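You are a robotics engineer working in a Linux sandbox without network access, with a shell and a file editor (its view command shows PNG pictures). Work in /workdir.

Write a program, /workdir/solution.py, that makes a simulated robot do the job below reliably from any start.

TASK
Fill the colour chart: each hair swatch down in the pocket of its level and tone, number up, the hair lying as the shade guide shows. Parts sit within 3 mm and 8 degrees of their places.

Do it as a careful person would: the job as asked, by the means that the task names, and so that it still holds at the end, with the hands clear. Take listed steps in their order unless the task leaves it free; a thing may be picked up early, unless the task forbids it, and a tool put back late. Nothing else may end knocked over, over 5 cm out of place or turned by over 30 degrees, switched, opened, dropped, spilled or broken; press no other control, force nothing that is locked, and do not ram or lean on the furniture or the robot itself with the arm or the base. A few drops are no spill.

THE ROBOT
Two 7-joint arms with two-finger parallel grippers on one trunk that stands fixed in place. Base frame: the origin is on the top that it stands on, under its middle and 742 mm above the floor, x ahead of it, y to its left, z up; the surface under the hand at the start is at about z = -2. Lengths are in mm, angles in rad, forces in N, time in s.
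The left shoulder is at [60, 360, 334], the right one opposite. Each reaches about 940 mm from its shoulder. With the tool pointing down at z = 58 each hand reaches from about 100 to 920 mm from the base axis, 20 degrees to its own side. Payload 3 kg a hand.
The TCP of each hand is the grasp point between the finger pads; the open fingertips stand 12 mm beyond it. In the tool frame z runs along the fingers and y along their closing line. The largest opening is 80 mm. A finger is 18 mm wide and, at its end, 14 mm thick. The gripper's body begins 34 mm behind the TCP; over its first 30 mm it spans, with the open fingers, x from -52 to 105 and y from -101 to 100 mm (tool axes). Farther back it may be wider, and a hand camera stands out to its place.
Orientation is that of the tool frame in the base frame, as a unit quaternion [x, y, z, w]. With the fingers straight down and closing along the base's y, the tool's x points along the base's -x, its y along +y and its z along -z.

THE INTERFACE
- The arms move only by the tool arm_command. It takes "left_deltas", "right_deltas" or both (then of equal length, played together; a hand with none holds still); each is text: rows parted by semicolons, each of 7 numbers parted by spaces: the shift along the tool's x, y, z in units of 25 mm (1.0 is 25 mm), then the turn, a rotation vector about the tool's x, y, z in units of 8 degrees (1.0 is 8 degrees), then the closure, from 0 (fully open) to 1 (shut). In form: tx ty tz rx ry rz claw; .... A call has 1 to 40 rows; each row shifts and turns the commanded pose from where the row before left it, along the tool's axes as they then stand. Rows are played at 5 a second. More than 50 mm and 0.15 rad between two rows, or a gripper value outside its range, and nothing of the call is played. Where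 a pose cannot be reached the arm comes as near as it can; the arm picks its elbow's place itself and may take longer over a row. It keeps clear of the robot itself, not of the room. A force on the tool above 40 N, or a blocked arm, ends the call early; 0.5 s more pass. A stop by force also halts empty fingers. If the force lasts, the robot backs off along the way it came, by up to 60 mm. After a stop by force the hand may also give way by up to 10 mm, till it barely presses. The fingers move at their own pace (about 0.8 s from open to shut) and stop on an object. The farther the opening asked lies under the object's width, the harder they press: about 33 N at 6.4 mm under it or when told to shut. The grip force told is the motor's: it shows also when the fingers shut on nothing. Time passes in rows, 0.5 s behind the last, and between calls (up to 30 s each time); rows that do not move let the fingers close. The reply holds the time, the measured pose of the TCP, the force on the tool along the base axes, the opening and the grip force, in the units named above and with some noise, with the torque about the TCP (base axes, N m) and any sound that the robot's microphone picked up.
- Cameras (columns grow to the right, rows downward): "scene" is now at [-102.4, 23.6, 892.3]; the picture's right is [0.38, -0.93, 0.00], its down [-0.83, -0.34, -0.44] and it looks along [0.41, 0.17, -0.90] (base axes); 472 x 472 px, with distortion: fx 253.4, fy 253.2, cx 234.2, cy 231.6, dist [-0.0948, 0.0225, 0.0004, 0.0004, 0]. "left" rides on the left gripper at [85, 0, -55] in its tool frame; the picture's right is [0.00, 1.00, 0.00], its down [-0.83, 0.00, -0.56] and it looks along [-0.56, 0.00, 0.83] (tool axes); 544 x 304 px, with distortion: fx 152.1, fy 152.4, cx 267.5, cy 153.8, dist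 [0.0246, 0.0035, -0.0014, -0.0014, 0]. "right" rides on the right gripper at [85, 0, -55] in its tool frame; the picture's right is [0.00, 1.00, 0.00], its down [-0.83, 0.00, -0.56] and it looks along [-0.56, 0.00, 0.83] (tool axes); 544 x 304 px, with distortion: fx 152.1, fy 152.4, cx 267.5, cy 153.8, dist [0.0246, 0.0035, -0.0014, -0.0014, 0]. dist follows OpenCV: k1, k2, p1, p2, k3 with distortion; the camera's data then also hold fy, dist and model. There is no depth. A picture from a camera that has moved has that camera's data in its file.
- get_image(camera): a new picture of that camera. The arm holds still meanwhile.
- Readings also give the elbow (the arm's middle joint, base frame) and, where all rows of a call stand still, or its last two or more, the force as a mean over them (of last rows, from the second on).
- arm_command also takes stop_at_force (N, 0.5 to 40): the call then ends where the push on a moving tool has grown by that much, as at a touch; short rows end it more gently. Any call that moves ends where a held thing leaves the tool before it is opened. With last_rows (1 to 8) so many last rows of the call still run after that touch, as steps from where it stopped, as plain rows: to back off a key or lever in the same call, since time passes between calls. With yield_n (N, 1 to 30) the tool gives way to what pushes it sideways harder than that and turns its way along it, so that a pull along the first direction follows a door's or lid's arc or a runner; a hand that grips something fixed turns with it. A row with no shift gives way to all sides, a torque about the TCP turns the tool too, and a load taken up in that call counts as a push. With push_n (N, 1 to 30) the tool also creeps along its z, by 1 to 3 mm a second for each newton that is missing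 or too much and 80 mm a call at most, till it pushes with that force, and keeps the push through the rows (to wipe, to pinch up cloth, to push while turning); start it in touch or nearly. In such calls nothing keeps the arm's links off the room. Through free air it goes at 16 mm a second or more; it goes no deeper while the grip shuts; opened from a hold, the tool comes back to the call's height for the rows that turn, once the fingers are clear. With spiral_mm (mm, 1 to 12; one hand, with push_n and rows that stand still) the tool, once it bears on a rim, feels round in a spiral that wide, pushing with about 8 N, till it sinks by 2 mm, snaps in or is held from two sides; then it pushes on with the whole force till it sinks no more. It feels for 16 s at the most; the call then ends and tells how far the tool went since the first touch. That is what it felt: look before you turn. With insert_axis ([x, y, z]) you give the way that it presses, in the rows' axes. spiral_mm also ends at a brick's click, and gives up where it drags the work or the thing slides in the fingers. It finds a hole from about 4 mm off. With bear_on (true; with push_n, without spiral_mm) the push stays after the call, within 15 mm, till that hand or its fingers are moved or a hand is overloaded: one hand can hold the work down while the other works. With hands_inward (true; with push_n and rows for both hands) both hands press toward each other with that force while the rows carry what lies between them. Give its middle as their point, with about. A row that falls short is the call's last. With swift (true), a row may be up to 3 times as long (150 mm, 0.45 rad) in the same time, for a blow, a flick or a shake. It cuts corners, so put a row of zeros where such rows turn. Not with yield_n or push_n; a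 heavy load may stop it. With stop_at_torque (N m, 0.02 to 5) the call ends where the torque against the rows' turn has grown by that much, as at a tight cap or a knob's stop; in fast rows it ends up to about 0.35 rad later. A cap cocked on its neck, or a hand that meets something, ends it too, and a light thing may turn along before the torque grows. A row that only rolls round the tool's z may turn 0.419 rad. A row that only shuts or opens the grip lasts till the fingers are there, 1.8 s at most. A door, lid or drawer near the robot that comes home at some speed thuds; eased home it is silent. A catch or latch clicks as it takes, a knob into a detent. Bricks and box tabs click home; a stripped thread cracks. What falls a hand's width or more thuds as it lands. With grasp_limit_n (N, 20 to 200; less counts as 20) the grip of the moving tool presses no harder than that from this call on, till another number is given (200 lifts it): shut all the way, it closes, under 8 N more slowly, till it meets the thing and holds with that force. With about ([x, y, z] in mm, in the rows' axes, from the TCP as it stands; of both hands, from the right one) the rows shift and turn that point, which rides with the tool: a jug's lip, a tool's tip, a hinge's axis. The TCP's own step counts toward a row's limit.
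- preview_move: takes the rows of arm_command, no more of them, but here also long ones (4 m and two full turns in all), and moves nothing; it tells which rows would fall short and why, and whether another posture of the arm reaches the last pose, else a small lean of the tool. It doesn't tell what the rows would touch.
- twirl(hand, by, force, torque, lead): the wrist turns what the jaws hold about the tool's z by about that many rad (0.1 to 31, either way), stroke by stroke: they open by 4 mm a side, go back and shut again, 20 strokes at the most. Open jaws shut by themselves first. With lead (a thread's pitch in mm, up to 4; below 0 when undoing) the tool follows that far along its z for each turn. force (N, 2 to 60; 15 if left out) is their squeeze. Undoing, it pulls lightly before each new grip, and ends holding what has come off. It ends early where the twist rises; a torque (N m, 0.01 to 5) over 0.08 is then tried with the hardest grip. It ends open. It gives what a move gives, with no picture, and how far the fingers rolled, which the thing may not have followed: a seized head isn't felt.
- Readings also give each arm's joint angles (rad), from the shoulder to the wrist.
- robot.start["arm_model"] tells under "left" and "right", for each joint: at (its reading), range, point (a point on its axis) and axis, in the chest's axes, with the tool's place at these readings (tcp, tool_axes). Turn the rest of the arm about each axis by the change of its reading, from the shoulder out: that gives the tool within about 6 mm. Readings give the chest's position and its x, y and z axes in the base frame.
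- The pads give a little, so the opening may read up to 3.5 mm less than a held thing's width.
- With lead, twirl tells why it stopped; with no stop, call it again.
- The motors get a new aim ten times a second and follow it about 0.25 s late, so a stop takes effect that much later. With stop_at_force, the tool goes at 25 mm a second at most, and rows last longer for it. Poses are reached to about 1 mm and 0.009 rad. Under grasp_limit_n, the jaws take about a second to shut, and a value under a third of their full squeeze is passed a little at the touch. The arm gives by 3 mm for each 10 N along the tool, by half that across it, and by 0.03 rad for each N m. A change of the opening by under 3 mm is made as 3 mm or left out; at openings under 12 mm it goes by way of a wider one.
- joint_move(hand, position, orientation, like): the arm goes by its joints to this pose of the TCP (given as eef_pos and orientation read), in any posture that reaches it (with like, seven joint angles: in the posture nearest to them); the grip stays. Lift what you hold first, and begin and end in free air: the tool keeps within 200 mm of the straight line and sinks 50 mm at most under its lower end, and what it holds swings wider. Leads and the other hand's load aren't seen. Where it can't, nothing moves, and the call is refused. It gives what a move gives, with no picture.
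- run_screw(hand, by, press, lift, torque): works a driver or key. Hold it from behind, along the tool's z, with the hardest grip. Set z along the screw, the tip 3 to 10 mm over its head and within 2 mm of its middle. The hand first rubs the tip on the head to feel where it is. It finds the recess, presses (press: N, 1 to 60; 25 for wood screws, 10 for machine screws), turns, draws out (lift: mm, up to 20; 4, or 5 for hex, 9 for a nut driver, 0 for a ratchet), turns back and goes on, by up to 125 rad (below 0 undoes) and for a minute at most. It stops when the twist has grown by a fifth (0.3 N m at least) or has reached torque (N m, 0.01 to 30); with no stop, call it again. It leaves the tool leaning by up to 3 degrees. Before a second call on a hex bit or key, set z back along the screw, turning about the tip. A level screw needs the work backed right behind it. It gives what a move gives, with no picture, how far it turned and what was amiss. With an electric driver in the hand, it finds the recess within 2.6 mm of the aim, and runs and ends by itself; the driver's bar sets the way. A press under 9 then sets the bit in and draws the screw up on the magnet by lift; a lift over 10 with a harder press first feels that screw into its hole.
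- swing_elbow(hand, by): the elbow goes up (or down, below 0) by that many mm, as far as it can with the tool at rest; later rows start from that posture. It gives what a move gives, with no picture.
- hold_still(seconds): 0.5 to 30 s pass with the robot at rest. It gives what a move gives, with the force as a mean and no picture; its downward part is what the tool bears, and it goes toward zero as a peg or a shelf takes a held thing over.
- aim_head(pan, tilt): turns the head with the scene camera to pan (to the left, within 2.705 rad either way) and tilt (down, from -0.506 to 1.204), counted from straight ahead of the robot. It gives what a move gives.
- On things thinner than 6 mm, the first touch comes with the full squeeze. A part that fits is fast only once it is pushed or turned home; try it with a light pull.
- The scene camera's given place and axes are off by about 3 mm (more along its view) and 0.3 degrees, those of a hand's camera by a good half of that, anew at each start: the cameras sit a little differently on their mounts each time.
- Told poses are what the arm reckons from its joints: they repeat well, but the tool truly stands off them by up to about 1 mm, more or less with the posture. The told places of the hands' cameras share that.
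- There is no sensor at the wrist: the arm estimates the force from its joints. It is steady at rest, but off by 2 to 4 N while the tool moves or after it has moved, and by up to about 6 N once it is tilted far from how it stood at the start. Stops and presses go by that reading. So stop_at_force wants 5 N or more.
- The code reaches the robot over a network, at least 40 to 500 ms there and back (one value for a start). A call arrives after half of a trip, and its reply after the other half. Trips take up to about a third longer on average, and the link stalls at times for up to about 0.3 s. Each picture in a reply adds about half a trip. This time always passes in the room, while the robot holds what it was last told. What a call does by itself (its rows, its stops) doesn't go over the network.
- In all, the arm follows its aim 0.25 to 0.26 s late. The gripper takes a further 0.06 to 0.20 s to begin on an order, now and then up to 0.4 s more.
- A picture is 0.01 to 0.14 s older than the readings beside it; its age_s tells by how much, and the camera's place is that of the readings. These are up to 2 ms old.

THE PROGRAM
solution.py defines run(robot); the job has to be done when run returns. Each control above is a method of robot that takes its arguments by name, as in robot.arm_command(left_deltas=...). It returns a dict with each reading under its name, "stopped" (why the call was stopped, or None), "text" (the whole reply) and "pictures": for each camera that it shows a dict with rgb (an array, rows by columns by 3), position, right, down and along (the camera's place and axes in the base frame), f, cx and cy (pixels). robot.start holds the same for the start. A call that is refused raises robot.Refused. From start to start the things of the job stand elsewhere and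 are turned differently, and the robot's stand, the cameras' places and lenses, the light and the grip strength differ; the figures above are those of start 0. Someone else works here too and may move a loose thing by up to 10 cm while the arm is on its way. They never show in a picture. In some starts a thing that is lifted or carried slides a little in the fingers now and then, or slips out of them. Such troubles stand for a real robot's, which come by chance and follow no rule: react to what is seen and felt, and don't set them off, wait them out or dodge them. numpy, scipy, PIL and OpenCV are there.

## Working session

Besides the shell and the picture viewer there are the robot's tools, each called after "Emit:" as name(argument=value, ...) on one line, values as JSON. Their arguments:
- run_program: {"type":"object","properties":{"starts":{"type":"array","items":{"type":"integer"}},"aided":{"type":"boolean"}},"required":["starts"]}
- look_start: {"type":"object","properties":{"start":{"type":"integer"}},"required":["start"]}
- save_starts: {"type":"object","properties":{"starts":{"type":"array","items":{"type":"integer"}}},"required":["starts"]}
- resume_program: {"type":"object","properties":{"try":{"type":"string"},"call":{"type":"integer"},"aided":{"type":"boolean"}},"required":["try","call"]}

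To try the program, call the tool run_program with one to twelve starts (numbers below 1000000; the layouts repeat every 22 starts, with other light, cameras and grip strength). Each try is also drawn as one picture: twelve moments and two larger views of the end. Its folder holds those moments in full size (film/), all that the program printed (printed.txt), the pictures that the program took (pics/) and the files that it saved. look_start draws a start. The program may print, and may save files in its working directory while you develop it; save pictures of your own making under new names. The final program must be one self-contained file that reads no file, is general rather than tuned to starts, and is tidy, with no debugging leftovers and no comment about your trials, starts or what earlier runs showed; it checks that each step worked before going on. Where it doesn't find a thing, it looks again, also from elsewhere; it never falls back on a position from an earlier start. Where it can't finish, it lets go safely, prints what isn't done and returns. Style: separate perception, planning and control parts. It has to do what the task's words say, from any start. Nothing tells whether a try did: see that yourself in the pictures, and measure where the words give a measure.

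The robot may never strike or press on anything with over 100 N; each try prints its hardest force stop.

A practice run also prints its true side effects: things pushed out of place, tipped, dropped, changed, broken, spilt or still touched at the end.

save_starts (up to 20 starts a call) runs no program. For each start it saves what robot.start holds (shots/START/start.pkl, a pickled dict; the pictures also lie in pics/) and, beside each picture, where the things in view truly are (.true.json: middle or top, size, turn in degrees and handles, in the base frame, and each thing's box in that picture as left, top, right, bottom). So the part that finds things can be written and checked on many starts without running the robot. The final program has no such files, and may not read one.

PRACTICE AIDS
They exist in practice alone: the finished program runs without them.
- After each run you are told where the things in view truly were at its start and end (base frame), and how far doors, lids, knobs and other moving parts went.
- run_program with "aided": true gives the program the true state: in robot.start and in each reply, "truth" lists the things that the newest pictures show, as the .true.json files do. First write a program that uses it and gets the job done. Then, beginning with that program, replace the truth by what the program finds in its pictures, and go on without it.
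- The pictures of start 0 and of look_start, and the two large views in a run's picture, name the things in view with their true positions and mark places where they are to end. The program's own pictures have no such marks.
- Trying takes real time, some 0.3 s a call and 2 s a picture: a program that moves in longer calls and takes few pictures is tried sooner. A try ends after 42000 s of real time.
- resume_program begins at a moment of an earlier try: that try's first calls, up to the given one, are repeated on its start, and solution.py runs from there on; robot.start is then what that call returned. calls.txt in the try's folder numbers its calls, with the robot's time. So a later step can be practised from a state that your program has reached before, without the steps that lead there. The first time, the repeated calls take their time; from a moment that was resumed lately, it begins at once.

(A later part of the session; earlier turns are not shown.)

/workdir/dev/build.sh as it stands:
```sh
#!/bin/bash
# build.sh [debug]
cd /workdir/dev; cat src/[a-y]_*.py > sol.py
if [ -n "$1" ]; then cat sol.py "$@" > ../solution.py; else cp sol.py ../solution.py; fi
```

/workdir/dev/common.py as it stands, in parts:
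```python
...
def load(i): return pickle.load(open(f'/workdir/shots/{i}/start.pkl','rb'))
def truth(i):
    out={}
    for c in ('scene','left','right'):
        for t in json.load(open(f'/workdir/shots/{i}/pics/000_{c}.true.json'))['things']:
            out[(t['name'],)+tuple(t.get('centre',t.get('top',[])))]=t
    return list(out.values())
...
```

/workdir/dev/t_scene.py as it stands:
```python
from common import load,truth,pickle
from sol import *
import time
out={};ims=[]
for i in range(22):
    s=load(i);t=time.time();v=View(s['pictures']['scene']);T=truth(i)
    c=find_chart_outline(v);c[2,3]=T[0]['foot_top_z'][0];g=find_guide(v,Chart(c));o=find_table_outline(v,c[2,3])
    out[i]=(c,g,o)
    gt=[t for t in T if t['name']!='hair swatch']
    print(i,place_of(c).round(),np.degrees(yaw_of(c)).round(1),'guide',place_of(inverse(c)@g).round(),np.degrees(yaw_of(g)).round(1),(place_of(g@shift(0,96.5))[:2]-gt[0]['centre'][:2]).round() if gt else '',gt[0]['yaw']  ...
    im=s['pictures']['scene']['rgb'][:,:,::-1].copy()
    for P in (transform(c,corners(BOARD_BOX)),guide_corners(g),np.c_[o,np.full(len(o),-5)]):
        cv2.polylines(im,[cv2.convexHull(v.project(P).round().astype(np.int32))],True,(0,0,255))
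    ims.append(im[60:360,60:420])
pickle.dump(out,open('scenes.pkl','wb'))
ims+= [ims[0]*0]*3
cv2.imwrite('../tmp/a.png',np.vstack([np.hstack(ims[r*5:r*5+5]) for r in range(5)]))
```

```bash
cd /workdir && cat dev/exlib.py dev/ex4.py dev/t_hand.py; tail -50 runs/007_start4/printed.txt; ls runs/007_start4 runs/007_start4/pics; cat shots/4/pics/000_scene.true.json | head -80
```

```text
import numpy as np, json, time
from scipy.spatial.transform import Rotation as Rot
def down(yaw):
    # tool x (camera side) points to heading yaw
    c,s=np.cos(yaw),np.sin(yaw)
    return np.array([[c,s,0],[s,-c,0],[0,0,-1.]])
class X:
    def __init__(s,robot):
        s.r=robot; s.last=robot.start; s.claw={'left':0.,'right':0.}
    def pose(s,h):
        return np.array(s.last[h+'_eef_pos'],float),Rot.from_quat(s.last[h+'_orientation']).as_matrix()
    def rows(s,h,wps,step=40,turn=0.14,frm=None):
        p,R=frm or s.pose(h); out=[]
        for q,Q in wps:
            q=np.array(q,float); rv=Rot.from_matrix(R.T@Q).as_rotvec()
            n=max(1,int(np.ceil(max(np.linalg.norm(q-p)/step,np.linalg.norm(rv)/turn))))
            d=(q-p)/n; dR=Rot.from_rotvec(rv/n).as_matrix()
            for i in range(n):
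                out.append(list(R.T@d/25)+list(np.degrees(rv/n)/8)+[s.claw[h]]); R=R@dR
            p=q
        return out
    def txt(s,rows): return '; '.join(' '.join('%.4f'%v for v in r) for r in rows)
    def move(s,h,wps,step=40,**k):
        rows=s.rows(h,wps,step)
        for i in range(0,len(rows),40):
            s.last=s.r.arm_command(**{h+'_deltas':s.txt(rows[i:i+40])},**k)
            if s.last['stopped']: print('STOPPED',s.last['stopped']);break
        p,R=s.pose(h)
        print('move',h,np.round(wps[-1][0],1),'err',np.round(p-wps[-1][0],1),np.round(np.degrees(Rot.from_matrix(R@wps[-1][1].T).as_rotvec()),2),'t',s.last['clock'],'F',s.last[h+'_ft_force'],'w',s.last[h+'_gripper_width'],list(s.last['pictures']))
        return s.last
    def grip(s,h,w,**k):
        s.claw[h]=1-w/80
        s.last=s.r.arm_command(**{h+'_deltas':s.txt([[0]*6+[s.claw[h]]])},**k)
        print('grip',w,s.last[h+'_gripper_width'],s.last[h+'_gripper_force'],s.last['clock'],s.last['stopped'],s.last[h+'_eef_pos'],s.last[h+'_ft_force'])
    def prev(s,h,wps):
        return s.r.preview_move(**{h+'_deltas':s.txt(s.rows(h,wps,1e4,3.))})
    def pic(s,c):
        r=s.r.get_image(camera=c); return r
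def run(robot):
    x=X(robot); h='right'
    T=lambda a,ax='y':Rot.from_euler(ax,a,degrees=True).as_matrix()
    x.move('left',[((400,350,300),down(np.pi))])
    cmd=[x.pose(h)]
    def go(p,R,step=40,**k):
        rows=x.rows(h,[(p,R)],step,frm=cmd[0]); x.last=robot.arm_command(right_deltas=x.txt(rows),**k)
        q,Q=x.pose(h); cmd[0]=(q,Q) if x.last['stopped'] or 'push_n' in k else (np.array(p,float),R)
        if k: print(np.round(p,1),'err',np.round(q-p,1),'z',q[2],'F',x.last['right_ft_force'],x.last['clock'],(x.last['stopped'] or '')[:70])
    cur=[np.array([297,-416,4.])]
    def see():
        t=min(robot.get_image(camera=h)['truth'],key=lambda t:np.linalg.norm(t['centre']-cur[0])); print('   TRUE',t['centre'],t['yaw'],t['tilt'])
        cur[0]=np.array(t['centre']);a=np.radians(t['yaw']);v=np.array([-np.sin(a),np.cos(a),0]);b=cur[0]+20*v;b[2]=-5
        return b,v,a
    Z=np.array([0,0,1.])
    go((300,-416,70),down(np.pi)); go((330,-416,70),down(np.pi/2)); b,v,a=see(); D=down(a-np.pi/2)
    x.grip(h,40); go(b+60*Z,D); go(b+20*Z,D,stop_at_force=8); x.grip(h,0); go(b+60*Z,D); b=np.array([430,-470,-5.]); go(b+60*Z,D); go(b+18*Z,D,stop_at_force=6); x.grip(h,40); go(b+60*Z,D); cur[0]=b; b,v,a=see()
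    for roll in (12,-20):
        print('roll grip',roll); D=down(a-np.pi/2); Dr=D@T(roll,'x'); x.grip(h,36)
        go(b+60*Z,Dr); go(b+23*Z,Dr,stop_at_force=8); x.grip(h,0); go(b+60*Z,Dr,stop_at_force=8); see(); go(b+60*Z,D); go(b+14*Z,D,stop_at_force=6); x.grip(h,40); go(b+60*Z,D); b,v,a=see()
    print('end grip'); x.grip(h,75); m=b-20*v; E=down(a)
    go(m+60*Z,E); go(m+13.5*Z,E,stop_at_force=8); x.grip(h,0,grasp_limit_n=20); see(); go(m+60*Z,E,stop_at_force=8); see(); go(m+13.5*Z,E,stop_at_force=6); x.grip(h,75); go(m+60*Z,E); b,v,a=see()
    x.grip(h,0)
    for d,dz in (((0,40,0),0),((-40,0,0),.7),((0,-40,0),.7),((40,0,0),1.5)):
        print('drag',d,dz); go(b+60*Z,E); go(b+38*Z,E); go(b+26*Z,E,2,stop_at_force=6); p=x.pose(h)[0]-dz*Z; go(p,E,stop_at_force=10); go(p+d,E,stop_at_force=15); go(p+d+30*Z,E); b,v,a=see()
    print('push side'); u=np.cross(v,Z)
    go(b+60*Z+28*u,E); go(b+15*Z+28*u,E,stop_at_force=8); go(b+15*Z-25*u,E,stop_at_force=8); go(b+60*Z-22*u,E); b,v,a=see()
    print('push back'); E=down(a)
    go(b+60*Z+30*v,E); go(b+15*Z+30*v,E,stop_at_force=8); go(b+15*Z-15*v,E,stop_at_force=8); go(b+60*Z-12*v,E); b,v,a=see()
    print('push tip'); E=down(a)
    go(b+60*Z-70*v,E); go(b+14*Z-70*v,E,stop_at_force=8); go(b+14*Z-25*v,E,stop_at_force=8); go(b+60*Z-28*v,E); b,v,a=see()
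from common import load,truth,pickle,loadpic
from sol import *
import time
np.set_printoptions(suppress=True,precision=2,linewidth=200)
def tool(s,h): return pose_of(s[h+'_eef_pos'],Rotation.from_quat(s[h+'_orientation']).as_rotvec())
M=[]
for i in range(22):
    s=load(i)
    for h in HANDS:
        v=View(s['pictures'][h]);m=find_camera_mount([v],[tool(s,h)]);M.append(place_of(inverse(tool(s,h))@v.pose@pose_of(m)))
        if i==4:print(h,m)
M=np.array(M);print(M[::2].mean(0),M[1::2].mean(0),M.std(0))
s=load(4);c,g,o=pickle.load(open('scenes.pkl','rb'))[4]
T=np.array([[t['centre'][0]-20*np.sin(np.radians(t['yaw'])),t['centre'][1]+20*np.cos(np.radians(t['yaw'])),t['yaw']] for t in truth(4)])
for d,ks,h in (('005_start4',('006','003','008','010','045','047','050','053','055'),'right'),('004_start4',('002','004','006'),'left')):
    v0=View(s['pictures'][h]);rel=inverse(v0.pose)@tool(s,h);m=find_camera_mount([v0],[tool(s,h)]);blur=.9;ch=None
    for k in ks:
        p=loadpic(f'/workdir/runs/{d}/pics/{k}_{h}.png');tl=View(p).pose@rel;v=View(p,m,blur);v.hide_gripper(tl,{'050':45,'053':45,'055':19.2}.get(k,80))
        t=time.time();cp=locate_chart(v,c)
        print(k,'mount',find_camera_mount([View(p)],[tl]) if k<'050' else '',end=' ')
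        if cp is not None:
            if ch is None: ch=Chart(cp);blur=find_blur(v,ch)
            print(place_of(cp),np.degrees(yaw_of(cp)).round(2),blur,clue_scores(chart_clues(v,Chart(cp)),cp),place_of(locate_pocket(v,ch,'8.4',())),end='')
            if k=='006' and h=='right':
                print(read_headings([v],cp,LEVEL_HEADING,LEVEL_PLACES,LEVELS),read_headings([v],cp,TONE_HEADING,TONE_PLACES,TONES))
            for cl in chart_clues(v,Chart(cp)):
                if cl[1] is not RIM: print(place_of(inverse(cp)@refine(cp,(3,3,0,0,0,0),[cl]))[:2],end='')
        print('%.1fs'%(time.time()-t));t=time.time()
        for r in find_numbers(v,place_of(v.pose),300,-5):
            e=T-np.r_[place_of(r.pose)[:2],np.degrees(yaw_of(r.pose))];e=e[length(e[:,:2]).argmin()]
            print('    ',r.shade,np.sort(r.scores)[-2:],'sharp %.2f ev %.1f z %.1f'%(r.sharpness,np.sort(r.evidence)[-2],r.pose[2,3]),e,'%.1fs'%(time.time()-t))
[ 430.2 -469.6   18. ] err [ 0.2 -0.3  0.4] z 18.4 F [-0.4, 0.8, 4.3] 38.8 
grip 0 19.2 34.8 40.0 None [428.6, -470.7, 21.0] [-4.2, 1.2, 11.7]
[ 430.2 -469.6   55. ] err [-0.1 -0.  -0.4] z 54.6 F [-0.2, 1.3, 0.3] 42.0 
   TRUE [431.0, -448.0, 40.0] -168.0 17
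[ 430.2 -469.6    9. ] err [-0.3 -0.  11.2] z 20.2 F [0.4, -0.5, 0.8] 45.7 stopped in row 2 (right hand): the force on the tool changed by as muc
grip 40 39.9 0.1 46.7 None [429.9, -469.6, 20.2] [0.3, -0.6, 0.6]
   TRUE [425.0, -449.0, 4.0] -168.0 0
end grip
grip 75 74.9 0.0 48.9 None [430.0, -469.6, 54.4] [-0.5, 0.0, -0.7]
[ 425.  -449.     8.5] err [ 0.5 -0.1  0.2] z 8.7 F [0.0, -0.6, 0.0] 54.4 
grip 0 55.3 20.7 56.1 None [425.6, -448.9, 8.4] [-0.1, -1.0, 0.3]
   TRUE [425.0, -448.0, 4.0] -168.0 0
[ 425. -449.   55.] err [ 1.   0.3 -0.2] z 54.8 F [-0.8, -0.5, -0.6] 58.7 
   TRUE [426.0, -448.0, 50.0] -168.0 0
[ 425.  -449.     8.5] err [ 0.   0.  -0.1] z 8.4 F [0.8, 0.3, 0.0] 61.3 
grip 75 75.2 0.0 62.5 None [425.0, -449.0, 8.4] [0.9, 0.3, 0.0]
   TRUE [425.0, -448.0, 4.0] -168.0 0
grip 0 0.0 17.6 67.4 None [425.4, -448.8, 54.5] [-0.3, -1.1, -0.9]
drag (0, 40, 0) 0
[ 429.2 -467.6   21. ] err [0.9 0.6 4.9] z 25.9 F [-1.2, -0.1, 0.9] 70.7 stopped in row 6 (right hand): the force on the tool changed by as muc
[ 430.1 -467.    25.9] err [-0.4 -0.2 -0.1] z 25.8 F [-1.1, -1.0, 0.1] 71.5 
[ 430.1 -427.    25.9] err [-0.3 -0.2  0.3] z 26.2 F [-0.2, -1.2, 0.4] 73.7 
   TRUE [425.0, -429.0, 4.0] -168.0 0
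drag (-40, 0, 0) 0.7
[ 429.2 -448.6   21. ] err [-0.9 -0.7  4.8] z 25.8 F [-0.9, -0.4, 0.5] 77.8 stopped in row 6 (right hand): the force on the tool changed by as muc
[ 428.3 -449.3   25.1] err [0.  0.  0.7] z 25.8 F [-1.5, 0.4, 3.2] 78.6 
[ 388.3 -449.3   25.1] err [ 0.7 -0.4  0.8] z 25.9 F [0.9, 0.0, 3.3] 80.8 
   TRUE [387.0, -429.0, 4.0] -169.0 0
drag (0, -40, 0) 0.7
[ 390.8 -448.6   21. ] err [ 0.3 -0.4  4.8] z 25.8 F [-0.4, -1.0, 1.6] 85.1 stopped in row 6 (right hand): the force on the tool changed by as muc
[ 391.1 -449.    25.1] err [0.  0.  0.6] z 25.7 F [-0.8, -0.4, 3.9] 85.9 
[ 391.1 -489.    25.1] err [-0.1  0.6  0.6] z 25.7 F [-0.7, 2.3, 3.8] 88.1 
   TRUE [388.0, -463.0, 4.0] -169.0 0
drag (40, 0, 0) 1.5
[ 391.8 -482.6   21. ] err [-0.4  0.6  4.8] z 25.8 F [-0.9, 0.2, 0.6] 92.4 stopped in row 6 (right hand): the force on the tool changed by as muc
[ 391.4 -482.    24.3] err [0.  0.1 1.5] z 25.8 F [-1.3, 0.6, 3.6] 93.1 
[ 431.4 -482.    24.3] err [-0.4 -0.3  1.4] z 25.7 F [-2.8, -0.8, 5.7] 95.3 
   TRUE [427.0, -463.0, 4.0] -168.0 0
push side
[ 403.8 -488.4   10. ] err [ 0.5 -0.3  0.1] z 10.1 F [-1.9, -0.3, -0.1] 99.4 
[ 455.6 -477.4   10. ] err [-0.1 -0.3 -0.6] z 9.4 F [-1.4, -0.7, -0.4] 102.1 
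   TRUE [465.0, -452.0, 4.0] -148.0 0
push back
[ 491.5 -494.4   10. ] err [ 0.1  0.  -0.4] z 9.6 F [0.1, 0.2, 0.7] 106.8 
[ 467.6 -456.2   10. ] err [ 0.2 -0.8 -0.4] z 9.6 F [-0.3, -0.4, 1.0] 109.2 
   TRUE [446.0, -421.0, 4.0] -148.0 0
push tip
[ 419.5 -378.6    9. ] err [ 0.9 -0.  -0.4] z 8.6 F [0.2, -1.1, -0.2] 113.9 
[ 443.4 -416.8    9. ] err [ 0.5 -0.5 -0.3] z 8.7 F [-0.4, 0.2, -0.2] 116.3 
   TRUE [465.0, -452.0, 4.0] -148.0 0
runs/007_start4:
calls.txt
film
film.png
pics
printed.txt
solution.py

runs/007_start4/pics:
000_left.json
000_left.png
000_right.json
000_right.png
000_scene.json
000_scene.png
005_right.json
005_right.png
017_right.json
017_right.png
025_right.json
025_right.png
031_right.json
031_right.png
038_right.json
038_right.png
044_right.json
044_right.png
050_right.json
050_right.png
053_right.json
053_right.png
057_right.json
057_right.png
067_right.json
067_right.png
075_right.json
075_right.png
083_right.json
083_right.png
091_right.json
091_right.png
097_right.json
097_right.png
103_right.json
103_right.png
109_right.json
109_right.png
{"time_s": 0.0, "things": [{"name": "hair swatch", "centre": [519.0, -273.0, 4.0], "size": [25.0, 56.0, 18.0], "yaw": 116.0, "tilt": 0, "foot_top_z": [-5.0, 13.0], "box": [290, 171, 302, 183]}, {"name": "hair swatch", "centre": [444.0, -196.0, 4.0], "size": [25.0, 56.0, 18.0], "yaw": -47.0, "tilt": 0, "foot_top_z": [-5.0, 13.0], "box": [274, 184, 287, 197]}, {"name": "hair swatch", "centre": [401.0, 339.0, 4.0], "size": [25.0, 56.0, 18.0], "yaw": 28.0, "tilt": 0, "foot_top_z": [-5.0, 13.0], "box": [154, 193, 168, 202]}, {"name": "hair swatch", "centre": [339.0, -255.0, 4.0], "size": [25.0, 56.0, 18.0], "yaw": -1.0, "tilt": 0, "foot_top_z": [-5.0, 13.0], "box": [288, 208, 303, 215]}, {"name": "hair swatch", "centre":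 [439.0, 241.0, 4.0], "size": [25.0, 56.0, 18.0], "yaw": 58.0, "tilt": 0, "foot_top_z": [-5.0, 13.0], "box": [177, 185, 190, 196]}, {"name": "hair swatch", "centre": [415.0, -291.0, 4.0], "size": [25.0, 56.0, 18.0], "yaw": 32.0, "tilt": 0, "foot_top_z": [-5.0, 13.0], "box": [295, 192, 309, 202]}, {"name": "hair swatch", "centre": [145.0, -14.0, 4.0], "size": [25.0, 56.0, 18.0], "yaw": 63.0, "tilt": 0, "foot_top_z": [-5.0, 13.0], "box": [233, 247, 246, 262]}, {"name": "hair swatch", "centre": [169.0, 113.0, 4.0], "size": [25.0, 56.0, 18.0], "yaw": 19.0, "tilt": 0, "foot_top_z": [-5.0, 13.0], "box": [200, 243, 216, 252]}, {"name": "hair swatch", "centre": [260.0, 292.0, 4.0], "size": [25.0, 56.0, 18.0], "yaw": -52.0, "tilt": 0, "foot_top_z": [-5.0, 13.0], "box": [160, 219, 173, 234]}, {"name": "hair swatch", "centre": [552.0, 148.0, 4.0], "size": [25.0, 56.0, 18.0], "yaw": 84.0, "tilt": 0, "foot_top_z": [-5.0, 13.0], "box": [202, 165, 209, 176]}, {"name": "hair swatch", "centre": [151.0, -93.0, 4.0], "size": [25.0, 56.0, 18.0], "yaw": -55.0, "tilt": 0, "foot_top_z": [-5.0, 13.0], "box": [252, 246, 265, 262]}, {"name": "hair swatch", "centre": [524.0, 234.0, 4.0], "size": [25.0, 56.0, 18.0], "yaw": -66.0, "tilt": 0, "foot_top_z": [-5.0, 13.0], "box": [182, 168, 192, 181]}, {"name": "hair swatch", "centre": [235.0, -221.0, 4.0], "size": [25.0, 56.0, 18.0], "yaw": 145.0, "tilt": 0, "foot_top_z": [-5.0, 13.0], "box": [280, 228, 296, 240]}, {"name": "hair swatch", "centre": [254.0, 168.0, 4.0], "size": [25.0, 56.0, 18.0], "yaw": -128.0, "tilt": 0, "foot_top_z": [-5.0, 13.0], "box": [189, 222, 202, 235]}, {"name": "hair swatch", "centre": [297.0, -416.0, 4.0], "size": [25.0, 56.0, 18.0], "yaw": -166.0, "tilt": 0, "foot_top_z": [-5.0, 13.0], "box": [325, 217, 340, 226]}, {"name":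 "hair swatch", "centre": [588.0, 299.0, 4.0], "size": [25.0, 56.0, 18.0], "yaw": 72.0, "tilt": 0, "foot_top_z": [-5.0, 13.0], "box": [170, 158, 181, 169]}]}
```

View /workdir/start0/pics/000_scene.png

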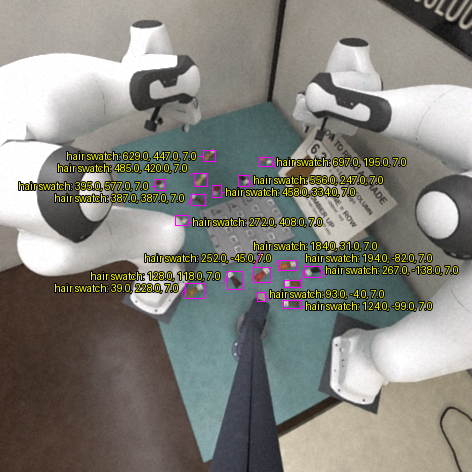

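View /workdir/runs/007_start4/film.png

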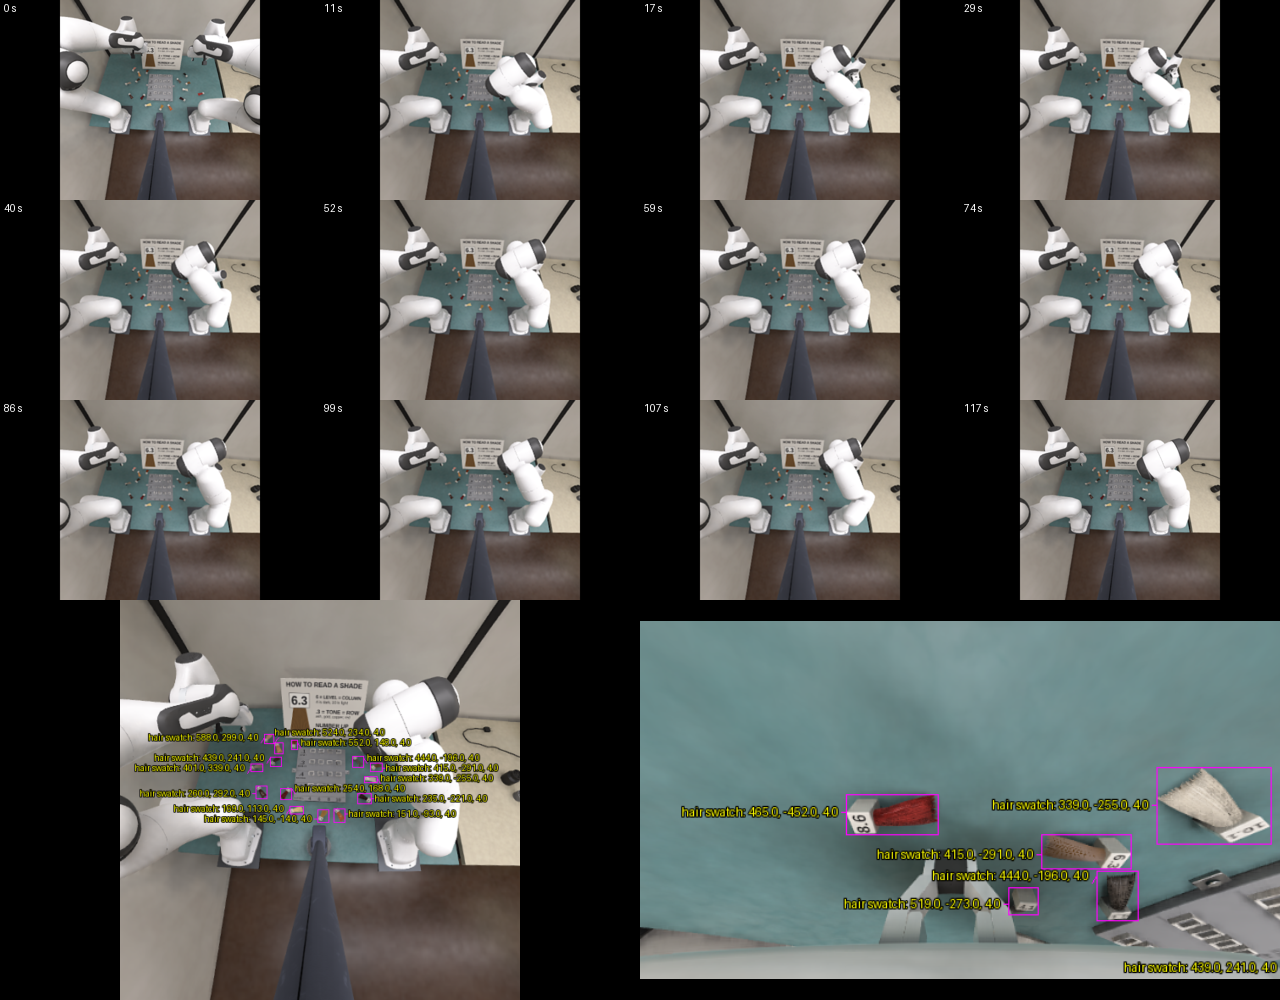

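```bash
cd /workdir && grep -h -i -o "row[s]* [0-9].*short.\{0,400\}" runs/00*/printed.txt | cut -c1-600 | sort | uniq | head -12; grep -h -i "STOPPED" runs/00*/printed.txt | cut -c1-400 | head; grep -h "reach" runs/004*/printed.txt | cut -c1-500 | head -8; cd dev; python -c "
from common import *
s=load(4);print(s.keys());print(s['arm_model']['left']['range'],s['arm_model']['right']['range']);print(s['text'][:1500])
names=set()
for i in range(22):
    for t in truth(i): names.add(t['name'])
    s=load(i);print(i,len(truth(i)),s['left_eef_pos'],s['right_eef_pos'],s['left_orientation'],s['head pan, tilt'])
print(names)"
```

```text
row 1 (row 1: the arm would meet the robot's body; short by 105.0 mm and 0.471 rad; no clear posture reaches the last pose from here)", 'left hand would fall short': "row 1 (row 1: the arm would meet the robot's body; short by 105.0 mm and 0.471 rad; no clear posture reaches the last pose from here)", 'pictures': {}}
row 1 (row 1: the arm would meet the robot's body; short by 109.0 mm and 0.0 rad; no clear posture reaches the last pose from here)", 'left hand would fall short': "row 1 (row 1: the arm would meet the robot's body; short by 109.0 mm and 0.0 rad; no clear posture reaches the last pose from here)", 'pictures': {}}
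row 1 (row 1: the arm would meet the robot's body; short by 121.0 mm and 0.506 rad; no clear posture reaches the last pose from here)", 'left hand would fall short': "row 1 (row 1: the arm would meet the robot's body; short by 121.0 mm and 0.506 rad; no clear posture reaches the last pose from here)", 'pictures': {}}
row 1 (row 1: the arm would meet the robot's body; short by 30.0 mm and 0.14 rad; no clear posture reaches the last pose from here; it does with the tool turned by [-0.367, 0.367, 0.0] rad about the base axes)", 'left hand would fall short': "row 1 (row 1: the arm would meet the robot's body; short by 30.0 mm and 0.14 rad; no clear posture reaches the last pose from here; it does with the tool turned by [-0.367, 0.367, 0.0] rad about the base axes)", 'pictures': {}}
row 1 (row 1: the arm would meet the robot's body; short by 34.0 mm and 0.175 rad; no clear posture reaches the last pose from here; it does with the tool turned by [-0.367, 0.367, 0.0] rad about the base axes)", 'left hand would fall short': "row 1 (row 1: the arm would meet the robot's body; short by 34.0 mm and 0.175 rad; no clear posture reaches the last pose from here; it does with the tool turned by [-0.367, 0.367, 0.0] rad about the base axes)", 'pictures': {}}
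row 1 (row 1: the arm would meet the robot's body; short by 36.0 mm and 0.0 rad; no clear posture reaches the last pose from here)", 'left hand would fall short': "row 1 (row 1: the arm would meet the robot's body; short by 36.0 mm and 0.0 rad; no clear posture reaches the last pose from here)", 'pictures': {}}
row 1 (row 1: the arm would meet the robot's body; short by 85.0 mm and 0.349 rad; no clear posture reaches the last pose from here)", 'left hand would fall short': "row 1 (row 1: the arm would meet the robot's body; short by 85.0 mm and 0.349 rad; no clear posture reaches the last pose from here)", 'pictures': {}}
row 1 (row 1: the arm would meet the robot's body; short by 89.0 mm and 0.0 rad; no clear posture reaches the last pose from here)", 'left hand would fall short': "row 1 (row 1: the arm would meet the robot's body; short by 89.0 mm and 0.0 rad; no clear posture reaches the last pose from here)", 'pictures': {}}
dict_keys(['stopped', 'text', 'clock', 'left_eef_pos', 'left_orientation', 'left_ft_force', 'left_wrist_torque', 'left_gripper_width', 'left_gripper_force', 'left_joint angles', 'left_elbow', 'right_eef_pos', 'right_orientation', 'right_ft_force', 'right_wrist_torque', 'right_gripper_width', 'right_gripper_force', 'right_joint angles', 'right_elbow', 'chest position', 'chest axes', 'head pan, tilt
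dict_keys(['stopped', 'text', 'clock', 'left_eef_pos', 'left_orientation', 'left_ft_force', 'left_wrist_torque', 'left_gripper_width', 'left_gripper_force', 'left_joint angles', 'left_elbow', 'right_eef_pos', 'right_orientation', 'right_ft_force', 'right_wrist_torque', 'right_gripper_width', 'right_gripper_force', 'right_joint angles', 'right_elbow', "left joints allow a turn about the tool's z of
dict_keys(['stopped', 'text', 'taken', 'pictures'])
(100, 0, 30) 0.01 {'stopped': None, 'text': 'every row is in reach', 'every row is in reach': '', 'pictures': {}}
(100, 0, 30) 1.5707963267948966 {'stopped': None, 'text': "left hand would fall short: row 1 (row 1: the arm would meet the robot's body; short by 36.0 mm and 0.0 rad; no clear posture reaches the last pose from here)", 'left hand would fall short': "row 1 (row 1: the arm would meet the robot's body; short by 36.0 mm and 0.0 rad; no clear posture reaches the last pose from here)", 'pictures': {}}
(100, 0, 30) 3.141592653589793 {'stopped': None, 'text': "left hand would fall short: row 1 (row 1: the arm would meet the robot's body; short by 34.0 mm and 0.175 rad; no clear posture reaches the last pose from here; it does with the tool turned by [-0.367, 0.367, 0.0] rad about the base axes)", 'left hand would fall short': "row 1 (row 1: the arm would meet the robot's body; short by 34.0 mm an
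(150, 0, 30) 0.01 {'stopped': None, 'text': 'every row is in reach', 'every row is in reach': '', 'pictures': {}}
(150, 0, 30) 1.5707963267948966 {'stopped': None, 'text': 'every row is in reach', 'every row is in reach': '', 'pictures': {}}
(150, 0, 30) 3.141592653589793 {'stopped': None, 'text': 'every row is in reach', 'every row is in reach': '', 'pictures': {}}
(60, 240, 30) 0.01 {'stopped': None, 'text': "left hand would fall short: row 1 (row 1: the arm would meet the robot's body; short by 121.0 mm and 0.506 rad; no clear posture reaches the last pose from here)", 'left hand would fall short': "row 1 (row 1: the arm would meet the robot's body; short by 121.0 mm and 0.506 rad; no clear posture reaches the last pose from here)", 'pictures': {}}
(100, 0, 30) 0.01 {'stopped': None, 'text': 'every row is in reach', 'every row is in reach': '', 'pictures': {}}
(100, 0, 30) 1.5707963267948966 {'stopped': None, 'text': "left hand would fall short: row 1 (row 1: the arm would meet the robot's body; short by 36.0 mm and 0.0 rad; no clear posture reaches the last pose from here)", 'left hand would fall short': "row 1 (row 1: the arm would meet the robot's body; short by 36.0 mm and 0.0 rad; no clear posture reaches the last pose from here)", 'pictures': {}}
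(100, 0, 30) 3.141592653589793 {'stopped': None, 'text': "left hand would fall short: row 1 (row 1: the arm would meet the robot's body; short by 34.0 mm and 0.175 rad; no clear posture reaches the last pose from here; it does with the tool turned by [-0.367, 0.367, 0.0] rad about the base axes)", 'left hand would fall short': "row 1 (row 1: the arm would meet the robot's body; short by 34.0 mm and 0.175 rad; no clear posture reaches the last pose from here; it does with the tool turned by [-0.3
(150, 0, 30) 0.01 {'stopped': None, 'text': 'every row is in reach', 'every row is in reach': '', 'pictures': {}}
(150, 0, 30) 1.5707963267948966 {'stopped': None, 'text': 'every row is in reach', 'every row is in reach': '', 'pictures': {}}
(150, 0, 30) 3.141592653589793 {'stopped': None, 'text': 'every row is in reach', 'every row is in reach': '', 'pictures': {}}
(60, 240, 30) 0.01 {'stopped': None, 'text': "left hand would fall short: row 1 (row 1: the arm would meet the robot's body; short by 121.0 mm and 0.506 rad; no clear posture reaches the last pose from here)", 'left hand would fall short': "row 1 (row 1: the arm would meet the robot's body; short by 121.0 mm and 0.506 rad; no clear posture reaches the last pose from here)", 'pictures': {}}
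(60, 240, 30) 1.5707963267948966 {'stopped': None, 'text': "left hand would fall short: row 1 (row 1: the arm would meet the robot's body; short by 109.0 mm and 0.0 rad; no clear posture reaches the last pose from here)", 'left hand would fall short': "row 1 (row 1: the arm would meet the robot's body; short by 109.0 mm and 0.0 rad; no clear posture reaches the last pose from here)", 'pictures': {}}
dict_keys(['stopped', 'text', 'clock', 'left_eef_pos', 'left_orientation', 'left_ft_force', 'left_wrist_torque', 'left_gripper_width', 'left_gripper_force', 'left_joint angles', 'left_elbow', 'right_eef_pos', 'right_orientation', 'right_ft_force', 'right_wrist_torque', 'right_gripper_width', 'right_gripper_force', 'right_joint angles', 'right_elbow', 'chest position', 'chest axes', 'head pan, tilt', 'pictures', 'arm_model'])
[[-2.86234, 2.86234], [-1.72788, 1.72788], [-2.86234, 2.86234], [0.10472, 3.03687], [-2.86234, 2.86234], [-0.57596, 3.12414], [-3.64774, 2.07694]] [[-2.86234, 2.86234], [-1.72788, 1.72788], [-2.86234, 2.86234], [0.10472, 3.03687], [-2.86234, 2.86234], [-0.57596, 3.12414], [-3.64774, 2.07694]]
clock: 0.0
left_eef_pos: [519.4, 201.4, 283.8]
left_orientation: [-0.001, 1.0, 0.0, 0.0]
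left_ft_force: [0.0, 0.0, 0.0]
left_wrist_torque: [0.0, 0.0, 0.0]
left_gripper_width: 80.1
left_gripper_force: 0.1
left_joint angles: [0.243, -0.124, 0.089, 2.346, 0.014, 0.92, 0.323]
left_elbow: [99.0, 343.1, 658.0]
right_eef_pos: [441.1, -292.9, 319.1]
right_orientation: [-0.001, 1.0, 0.001, 0.0]
right_ft_force: [0.0, 0.0, 0.0]
right_wrist_torque: [0.0, 0.0, 0.0]
right_gripper_width: 80.1
right_gripper_force: 0.0
right_joint angles: [0.087, -0.483, 0.082, 2.59, 0.047, 1.031, 0.134]
right_elbow: [-14.0, -360.1, 652.0]
chest position: [0.0, 0.1, 333.8]
chest axes: [[1.0, 0.0005, 0.0], [-0.0005, 1.0, 0.0], [0.0, 0.0, 1.0]]
head pan, tilt: [0.016, 1.201]
0 16 [423.9, 451.9, 344.5] [609.1, 10.4, 310.6] [-0.001, 1.0, 0.0, -0.001] [0.389, 1.112]
1 16 [668.7, 144.6, 278.2] [478.8, -303.9, 319.4] [0.001, 1.0, 0.0, 0.0] [0.066, 1.141]
2 16 [619.3, 211.8, 262.1] [593.2, -241.6, 249.2] [0.0, 1.0, 0.0, 0.0] [0.112, 1.11]
3 16 [644.6, 188.8, 244.6] [435.8, -336.2, 265.6] [0.0, 1.0, 0.0, 0.0] [-0.056, 1.115]
4 16 [519.4, 201.4, 283.8] [441.1, -292.9, 319.1] [-0.001, 1.0, 0.0, 0.0] [0.016, 1.201]
5 16 [690.2, 116.4, 302.4] [450.2, -303.5, 323.4] [0.0, 1.0, 0.0, 0.0] [0.065, 1.065]
6 16 [558.5, -37.8, 276.4] [461.8, -488.1, 313.0] [-0.001, 1.0, 0.0, 0.0] [-0.101, 1.121]
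7 16 [510.7, 294.8, 260.1] [609.8, -107.3, 313.1] [-0.001, 1.0, 0.0, 0.0] [0.297, 1.114]
8 16 [527.4, 114.8, 308.6] [494.9, -307.0, 257.5] [0.0, 1.0, -0.001, -0.001] [-0.023, 1.119]
9 16 [660.4, 116.4, 270.6] [431.9, -381.9, 283.7] [0.002, 1.0, -0.001, 0.001] [0.086, 1.103]
10 16 [650.0, 132.6, 326.8] [455.6, -325.7, 307.7] [0.0, 1.0, 0.0, 0.0] [0.0, 1.175]
11 16 [600.0, 77.2, 317.5] [386.1, -454.7, 318.4] [0.0, 1.0, 0.0, 0.0] [-0.169, 1.119]
12 15 [433.7, 353.9, 344.5] [518.3, -34.6, 285.3] [0.0, 1.0, 0.0, -0.001] [0.436, 1.058]
13 16 [482.0, -55.4, 261.3] [373.9, -427.7, 292.9] [0.0, 1.0, 0.0, 0.0] [-0.054, 1.14]
14 16 [533.3, 408.4, 295.6] [482.9, -46.5, 267.3] [0.0, 1.0, 0.0, 0.0] [0.284, 1.201]
15 16 [599.9, 13.1, 260.7] [468.7, -473.1, 268.4] [0.0, 1.0, 0.0, 0.0] [-0.047, 1.169]
16 16 [606.1, 245.9, 289.5] [551.9, -257.2, 273.3] [0.0, 1.0, 0.0, 0.0] [0.183, 1.1]
17 16 [649.3, 173.5, 251.9] [544.8, -284.5, 234.0] [0.0, 1.0, 0.0, 0.0] [0.016, 1.117]
18 16 [533.8, 268.1, 246.7] [604.2, -249.1, 257.7] [0.0, 1.0, 0.0, 0.001] [0.244, 1.066]
19 16 [521.7, 390.8, 315.6] [503.2, -164.9, 336.7] [0.001, 1.0, 0.0, 0.0] [0.143, 1.14]
20 16 [518.7, 28.8, 337.8] [494.8, -454.0, 286.3] [0.001, 1.0, 0.0, 0.0] [-0.04, 1.126]
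21 16 [674.2, 29.8, 282.2] [417.7, -417.4, 254.2] [0.0, 1.0, 0.0, 0.0] [-0.082, 1.045]
{'shade guide', 'hair swatch'}
```

```bash
cd /workdir/dev && ./build.sh && time python t_plan.py | head -60; python t_scene.py
```

```text
{'left': array([-0.1 , -0.77,  0.  ,  2.34, -0.  ,  1.57, -0.1 ]), 'right': array([-0.1 , -0.77, -0.  ,  2.34,  0.  ,  1.57, -0.1 ])}
L 0 pockets worst {'left': np.float64(1.6), 'right': np.float64(0.5)}
     [117. -80.  -2.] 20.0 guide [ 303. -235.] direct 2.7..6.9 best left 1.3 h-90 lean[24.  0.]
     [ 76. -15.  -2.] 123.0 guide [ 285. -310.] direct inf..inf best left inf h0 lean[-0. -0.]
     [ 55. 216.  -2.] -127.0 guide [ 134. -486.] direct inf..inf best left inf h0 lean[-0. -0.]
L 1 pockets worst {'left': np.float64(0.4), 'right': np.float64(0.0)}
     [  89. -180.    0.] -20.0 guide [ 278. -472.] direct inf..inf best left 4.0 h90 lean[-12.  12.]
     [658. 286.   0.] 103.0 guide [-281.    5.] direct inf..inf best left 3.8 h0 lean[-0. 12.]
     [214. 424.   0.] 177.0 guide [-339. -456.] direct inf..inf best left inf h0 lean[-0. -0.]
     [559. 182.   0.] 169.0 guide [-162.  -74.] direct inf..inf best left 2.7 h-90 lean[ 0. 12.]
     [153. 214.   0.] -147.0 guide [-122. -479.] direct 1.5..inf best right 1.3 h90 lean[-12.  -0.]
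L 2 pockets worst {'left': np.float64(0.2), 'right': np.float64(0.0)}
     [ 116. -191.   -5.] -12.0 guide [ 295. -445.] direct inf..inf best left 3.3 h90 lean[ 0. 12.]
     [591. 179.  -5.] -171.0 guide [-153.  -42.] direct inf..inf best left 3.6 h0 lean[-0. -0.]
L 3 pockets worst {'left': np.float64(0.0), 'right': np.float64(0.7)}
     [119. 204.  -5.] -172.0 guide [-248. -432.] direct 2.1..inf best right 2.0 h90 lean[-12.  -0.]
     [266. 391.  -5.] -23.0 guide [-418. -265.] direct 3.7..5.3 best right 2.7 h-90 lean[24.  0.]
L 4 pockets worst {'left': np.float64(0.1), 'right': np.float64(0.5)}
     [127.  -5.  -5.] 63.0 guide [  12. -462.] direct 3.9..6.8 best left 2.7 h-90 lean[24.  0.]
L 5 pockets worst {'left': np.float64(0.3), 'right': np.float64(0.2)}
     [ 510. -168.   -4.] 179.0 guide [ 51. -47.] direct inf..inf best left inf h0 lean[-0. -0.]
     [ 498. -253.   -4.] -144.0 guide [136. -54.] direct inf..inf best left 3.6 h-90 lean[12. 12.]
L 6 pockets worst {'left': np.float64(0.0), 'right': np.float64(1.0)}
     [165. 252.  -4.] 134.0 guide [-314. -358.] direct inf..inf best right 5.4 h180 lean[  0. -12.]
     [116. -45.  -4.] -166.0 guide [ -30. -460.] direct 3.5..inf best left 3.3 h90 lean[-24.  -0.]
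     [527.  15.  -4.] -152.0 guide [-15. -44.] direct inf..inf best left 3.2 h0 lean[-0. -0.]
     [ 198. -321.   -4.] 65.0 guide [ 256. -429.] direct inf..inf best left 5.5 h-90 lean[24. 12.]
     [235. 329.  -4.] -153.0 guide [-377. -275.] direct 3.2..inf best right 3.2 h90 lean[-24.  -0.]
L 7 pockets worst {'left': np.float64(0.9), 'right': np.float64(0.0)}
     [140. 244.  -4.] 68.0 guide [ -31. -496.] direct inf..inf best right 4.2 h-90 lean[ 12. -12.]
     [ 162. -225.   -4.] -137.0 guide [ 427. -390.] direct inf..inf best left 3.9 h180 lean[  0. -12.]
     [77. 79. -4.] -76.0 guide [ 144. -528.] direct 7.3..inf best right 4.8 h90 lean[-24. -12.]
L 8 pockets worst {'left': np.float64(0.0), 'right': np.float64(0.7)}
     [ 537. -101.   -2.] -3.0 guide [ 85. -42.] direct inf..inf best right 3.8 h180 lean[ 0. -0.]
     [ 98. 202.  -2.] -42.0 guide [-203. -491.] direct inf..inf best right 4.6 h0 lean[-0. 12.]
     [128.  43.  -2.] -30.0 guide [ -45. -456.] direct 3.2..5.6 best right 3.0 h90 lean[-24.  -0.]
L 9 pockets worst {'left': np.float64(0.4), 'right': np.float64(1.6)}
     [ 290. -399.   -1.] -96.0 guide [ 447. -247.] direct 2.9..inf best right 2.6 h90 lean[-24.  -0.]
     [475. -56.  -1.] -8.0 guide [104. -62.] direct inf..inf best left 3.0 h180 lean[ 0. -0.]
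     [ 59. -64.  -1.] -7.0 guide [ 111. -477.] direct inf..inf best left inf h0 lean[-0. -0.]
     [195. 320.  -1.] 172.0 guide [-273. -341.] direct inf..inf best left inf h0 lean[-0. -0.]
     [ 82. 191.  -1.] 173.0 guide [-144. -455.] direct inf..inf best right 4.5 h90 lean[ -0. -12.]
L 10 pockets worst {'left': np.float64(0.4), 'right': np.float64(0.5)}
     [513. -82.  -8.] -9.0 guide [ 61. -39.] direct inf..inf best left 3.8 h180 lean[  0. -12.]
     [136.  17.  -8.] 15.0 guide [   4. -425.] direct inf..inf best left 5.1 h0 lean[-0. 12.]
L 11 pockets worst {'left': np.float64(0.0), 'right': np.float64(1.8)}
     [142. 202.  -9.] 113.0 guide [-149. -443.] direct inf..inf best right 3.8 h180 lean[  0. -12.]
     [530. 139.  -9.] -35.0 guide [-194.  -52.] direct inf..inf best left 3.0 h180 lean[ 0. -0.]
     [  64. -121.   -9.] 131.0 guide [ 183. -430.] direct inf..inf best left 4.8 h180 lean[  0. -24.]
L 12 pockets worst {'left': np.float64(4.3), 'right': np.float64(0.0)}
     [391. 503.  -1.] 160.0 guide [-288. -166.] direct 0.4..inf best left 0.4 h-90 lean[0. 0.]
     [502. 488.  -1.] -157.0 guide [-262.  -58.] direct 0.0..inf best left 0.0 h-90 lean[0. 0.]
     [448. 432.  -1.] -166.0 guide [-211. -117.] direct 0.0..inf best left 0.0 h-90 lean[0. 0.]
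     [269. 436.  -1.] -176.0 guide [-233. -294.] direct inf..inf best left 5.6 h180 lean[  0. -24.]
L 13 pockets worst {'left': np.float64(0.0), 'right': np.float64(1.3)}
     [ 217. -326.   -7.] -119.0 guide [ 199. -361.] direct 5.0..inf best left 3.3 h90 lean[-24.  -0.]
     [ 628. -335.   -7.] -122.0 guide [283.  41.] direct inf..inf best right 5.3 h0 lean[-0. 24.]
     [ 69. 215.  -7.] -73.0 guide [-360. -408.] direct inf..inf best left inf h0 lean[-0. -0.]
     [168. 224.  -7.] 90.0 guide [-351. -310.] direct 2.5..inf best right 2.4 h-90 lean[12.  0.]
L 14 pockets worst {'left': np.float64(1.7), 'right': np.float64(0.2)}
0 [358. 126.  -2.] -134.0 guide [ 12. 212.   0.] -134.0   0.7s
1 [414.  22.   0.] -100.3 guide [-22. 195.   0.] -100.2   0.7s
2 [410.   3.  -5.] -100.0 guide [-52. 196.   0.] -100.0   0.6s
3 [383. -32.  -5.] -83.2 guide [-14. 202.   0.] -83.7 [8. 1.] -84.0 0.7s
4 [396. -23.  -5.] -91.6 guide [-23. 200.   0.] -91.6   0.7s
5 [404.   1.  -4.] -94.9 guide [107. 172.   0.] -93.0   0.7s
6 [400. -90.  -4.] -75.7 guide [-52. 199.   0.] -79.6   0.8s
7 [420. 103.  -4.] -98.0 guide [-50. 205.   0.] -100.3   0.7s
8 [383. -39.  -2.] -90.6 guide [-24. 206.   0.] -92.0   0.7s
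9 [328. -34.  -1.] -91.3 guide [-86. 214.   0.] -90.0   0.7s
10 [372.  -7.  -8.] -95.1 guide [  2. 194.   0.] -96.3   0.8s
11 [347. -79.  -9.] -105.0 guide [-64. 177.   0.] -105.7 [16. -5.] -106.0 0.7s
12 [379. 197.  -1.] -84.0 guide [-14. 215.   0.] -84.4 [9. 4.] -84.0 0.7s
13 [392. -86.  -7.] -77.1 guide [ 11. 153.   0.] -79.5   0.8s
14 [354. 133.  -9.] -123.5 guide [-88. 192.   0.] -123.4 [11. 12.] -124.0 0.7s
15 [380. -42. -10.] -90.3 guide [ 63. 203.   0.] -89.0   0.7s
16 [400.  75.  -4.] -94.0 guide [-20. 209.   0.] -93.7 [5. 9.] -94.0 0.7s
17 [331. -53.  -6.] -88.7 guide [ -0. 206.   0.] -87.1   0.7s
18 [394. 105.  -5.] -88.9 guide [-42. 215.   0.] -89.5 [6. 3.] -90.0 0.7s
19 [397.  50. -10.] -104.9 guide [ 69. 196.   0.] -102.8 [9. 0.] -103.0 0.7s
20 [344. -61.  -3.] -79.8 guide [-22. 198.   0.] -80.0   0.6s
21 [404. -43.  -7.] -78.3 guide [ -8. 214.   0.] -78.2   0.7sException ignored on flushing sys.stdout:
BrokenPipeError: [Errno 32] Broken pipe

real	0m34.359s
user	0m34.380s
sys	0m0.108s
```

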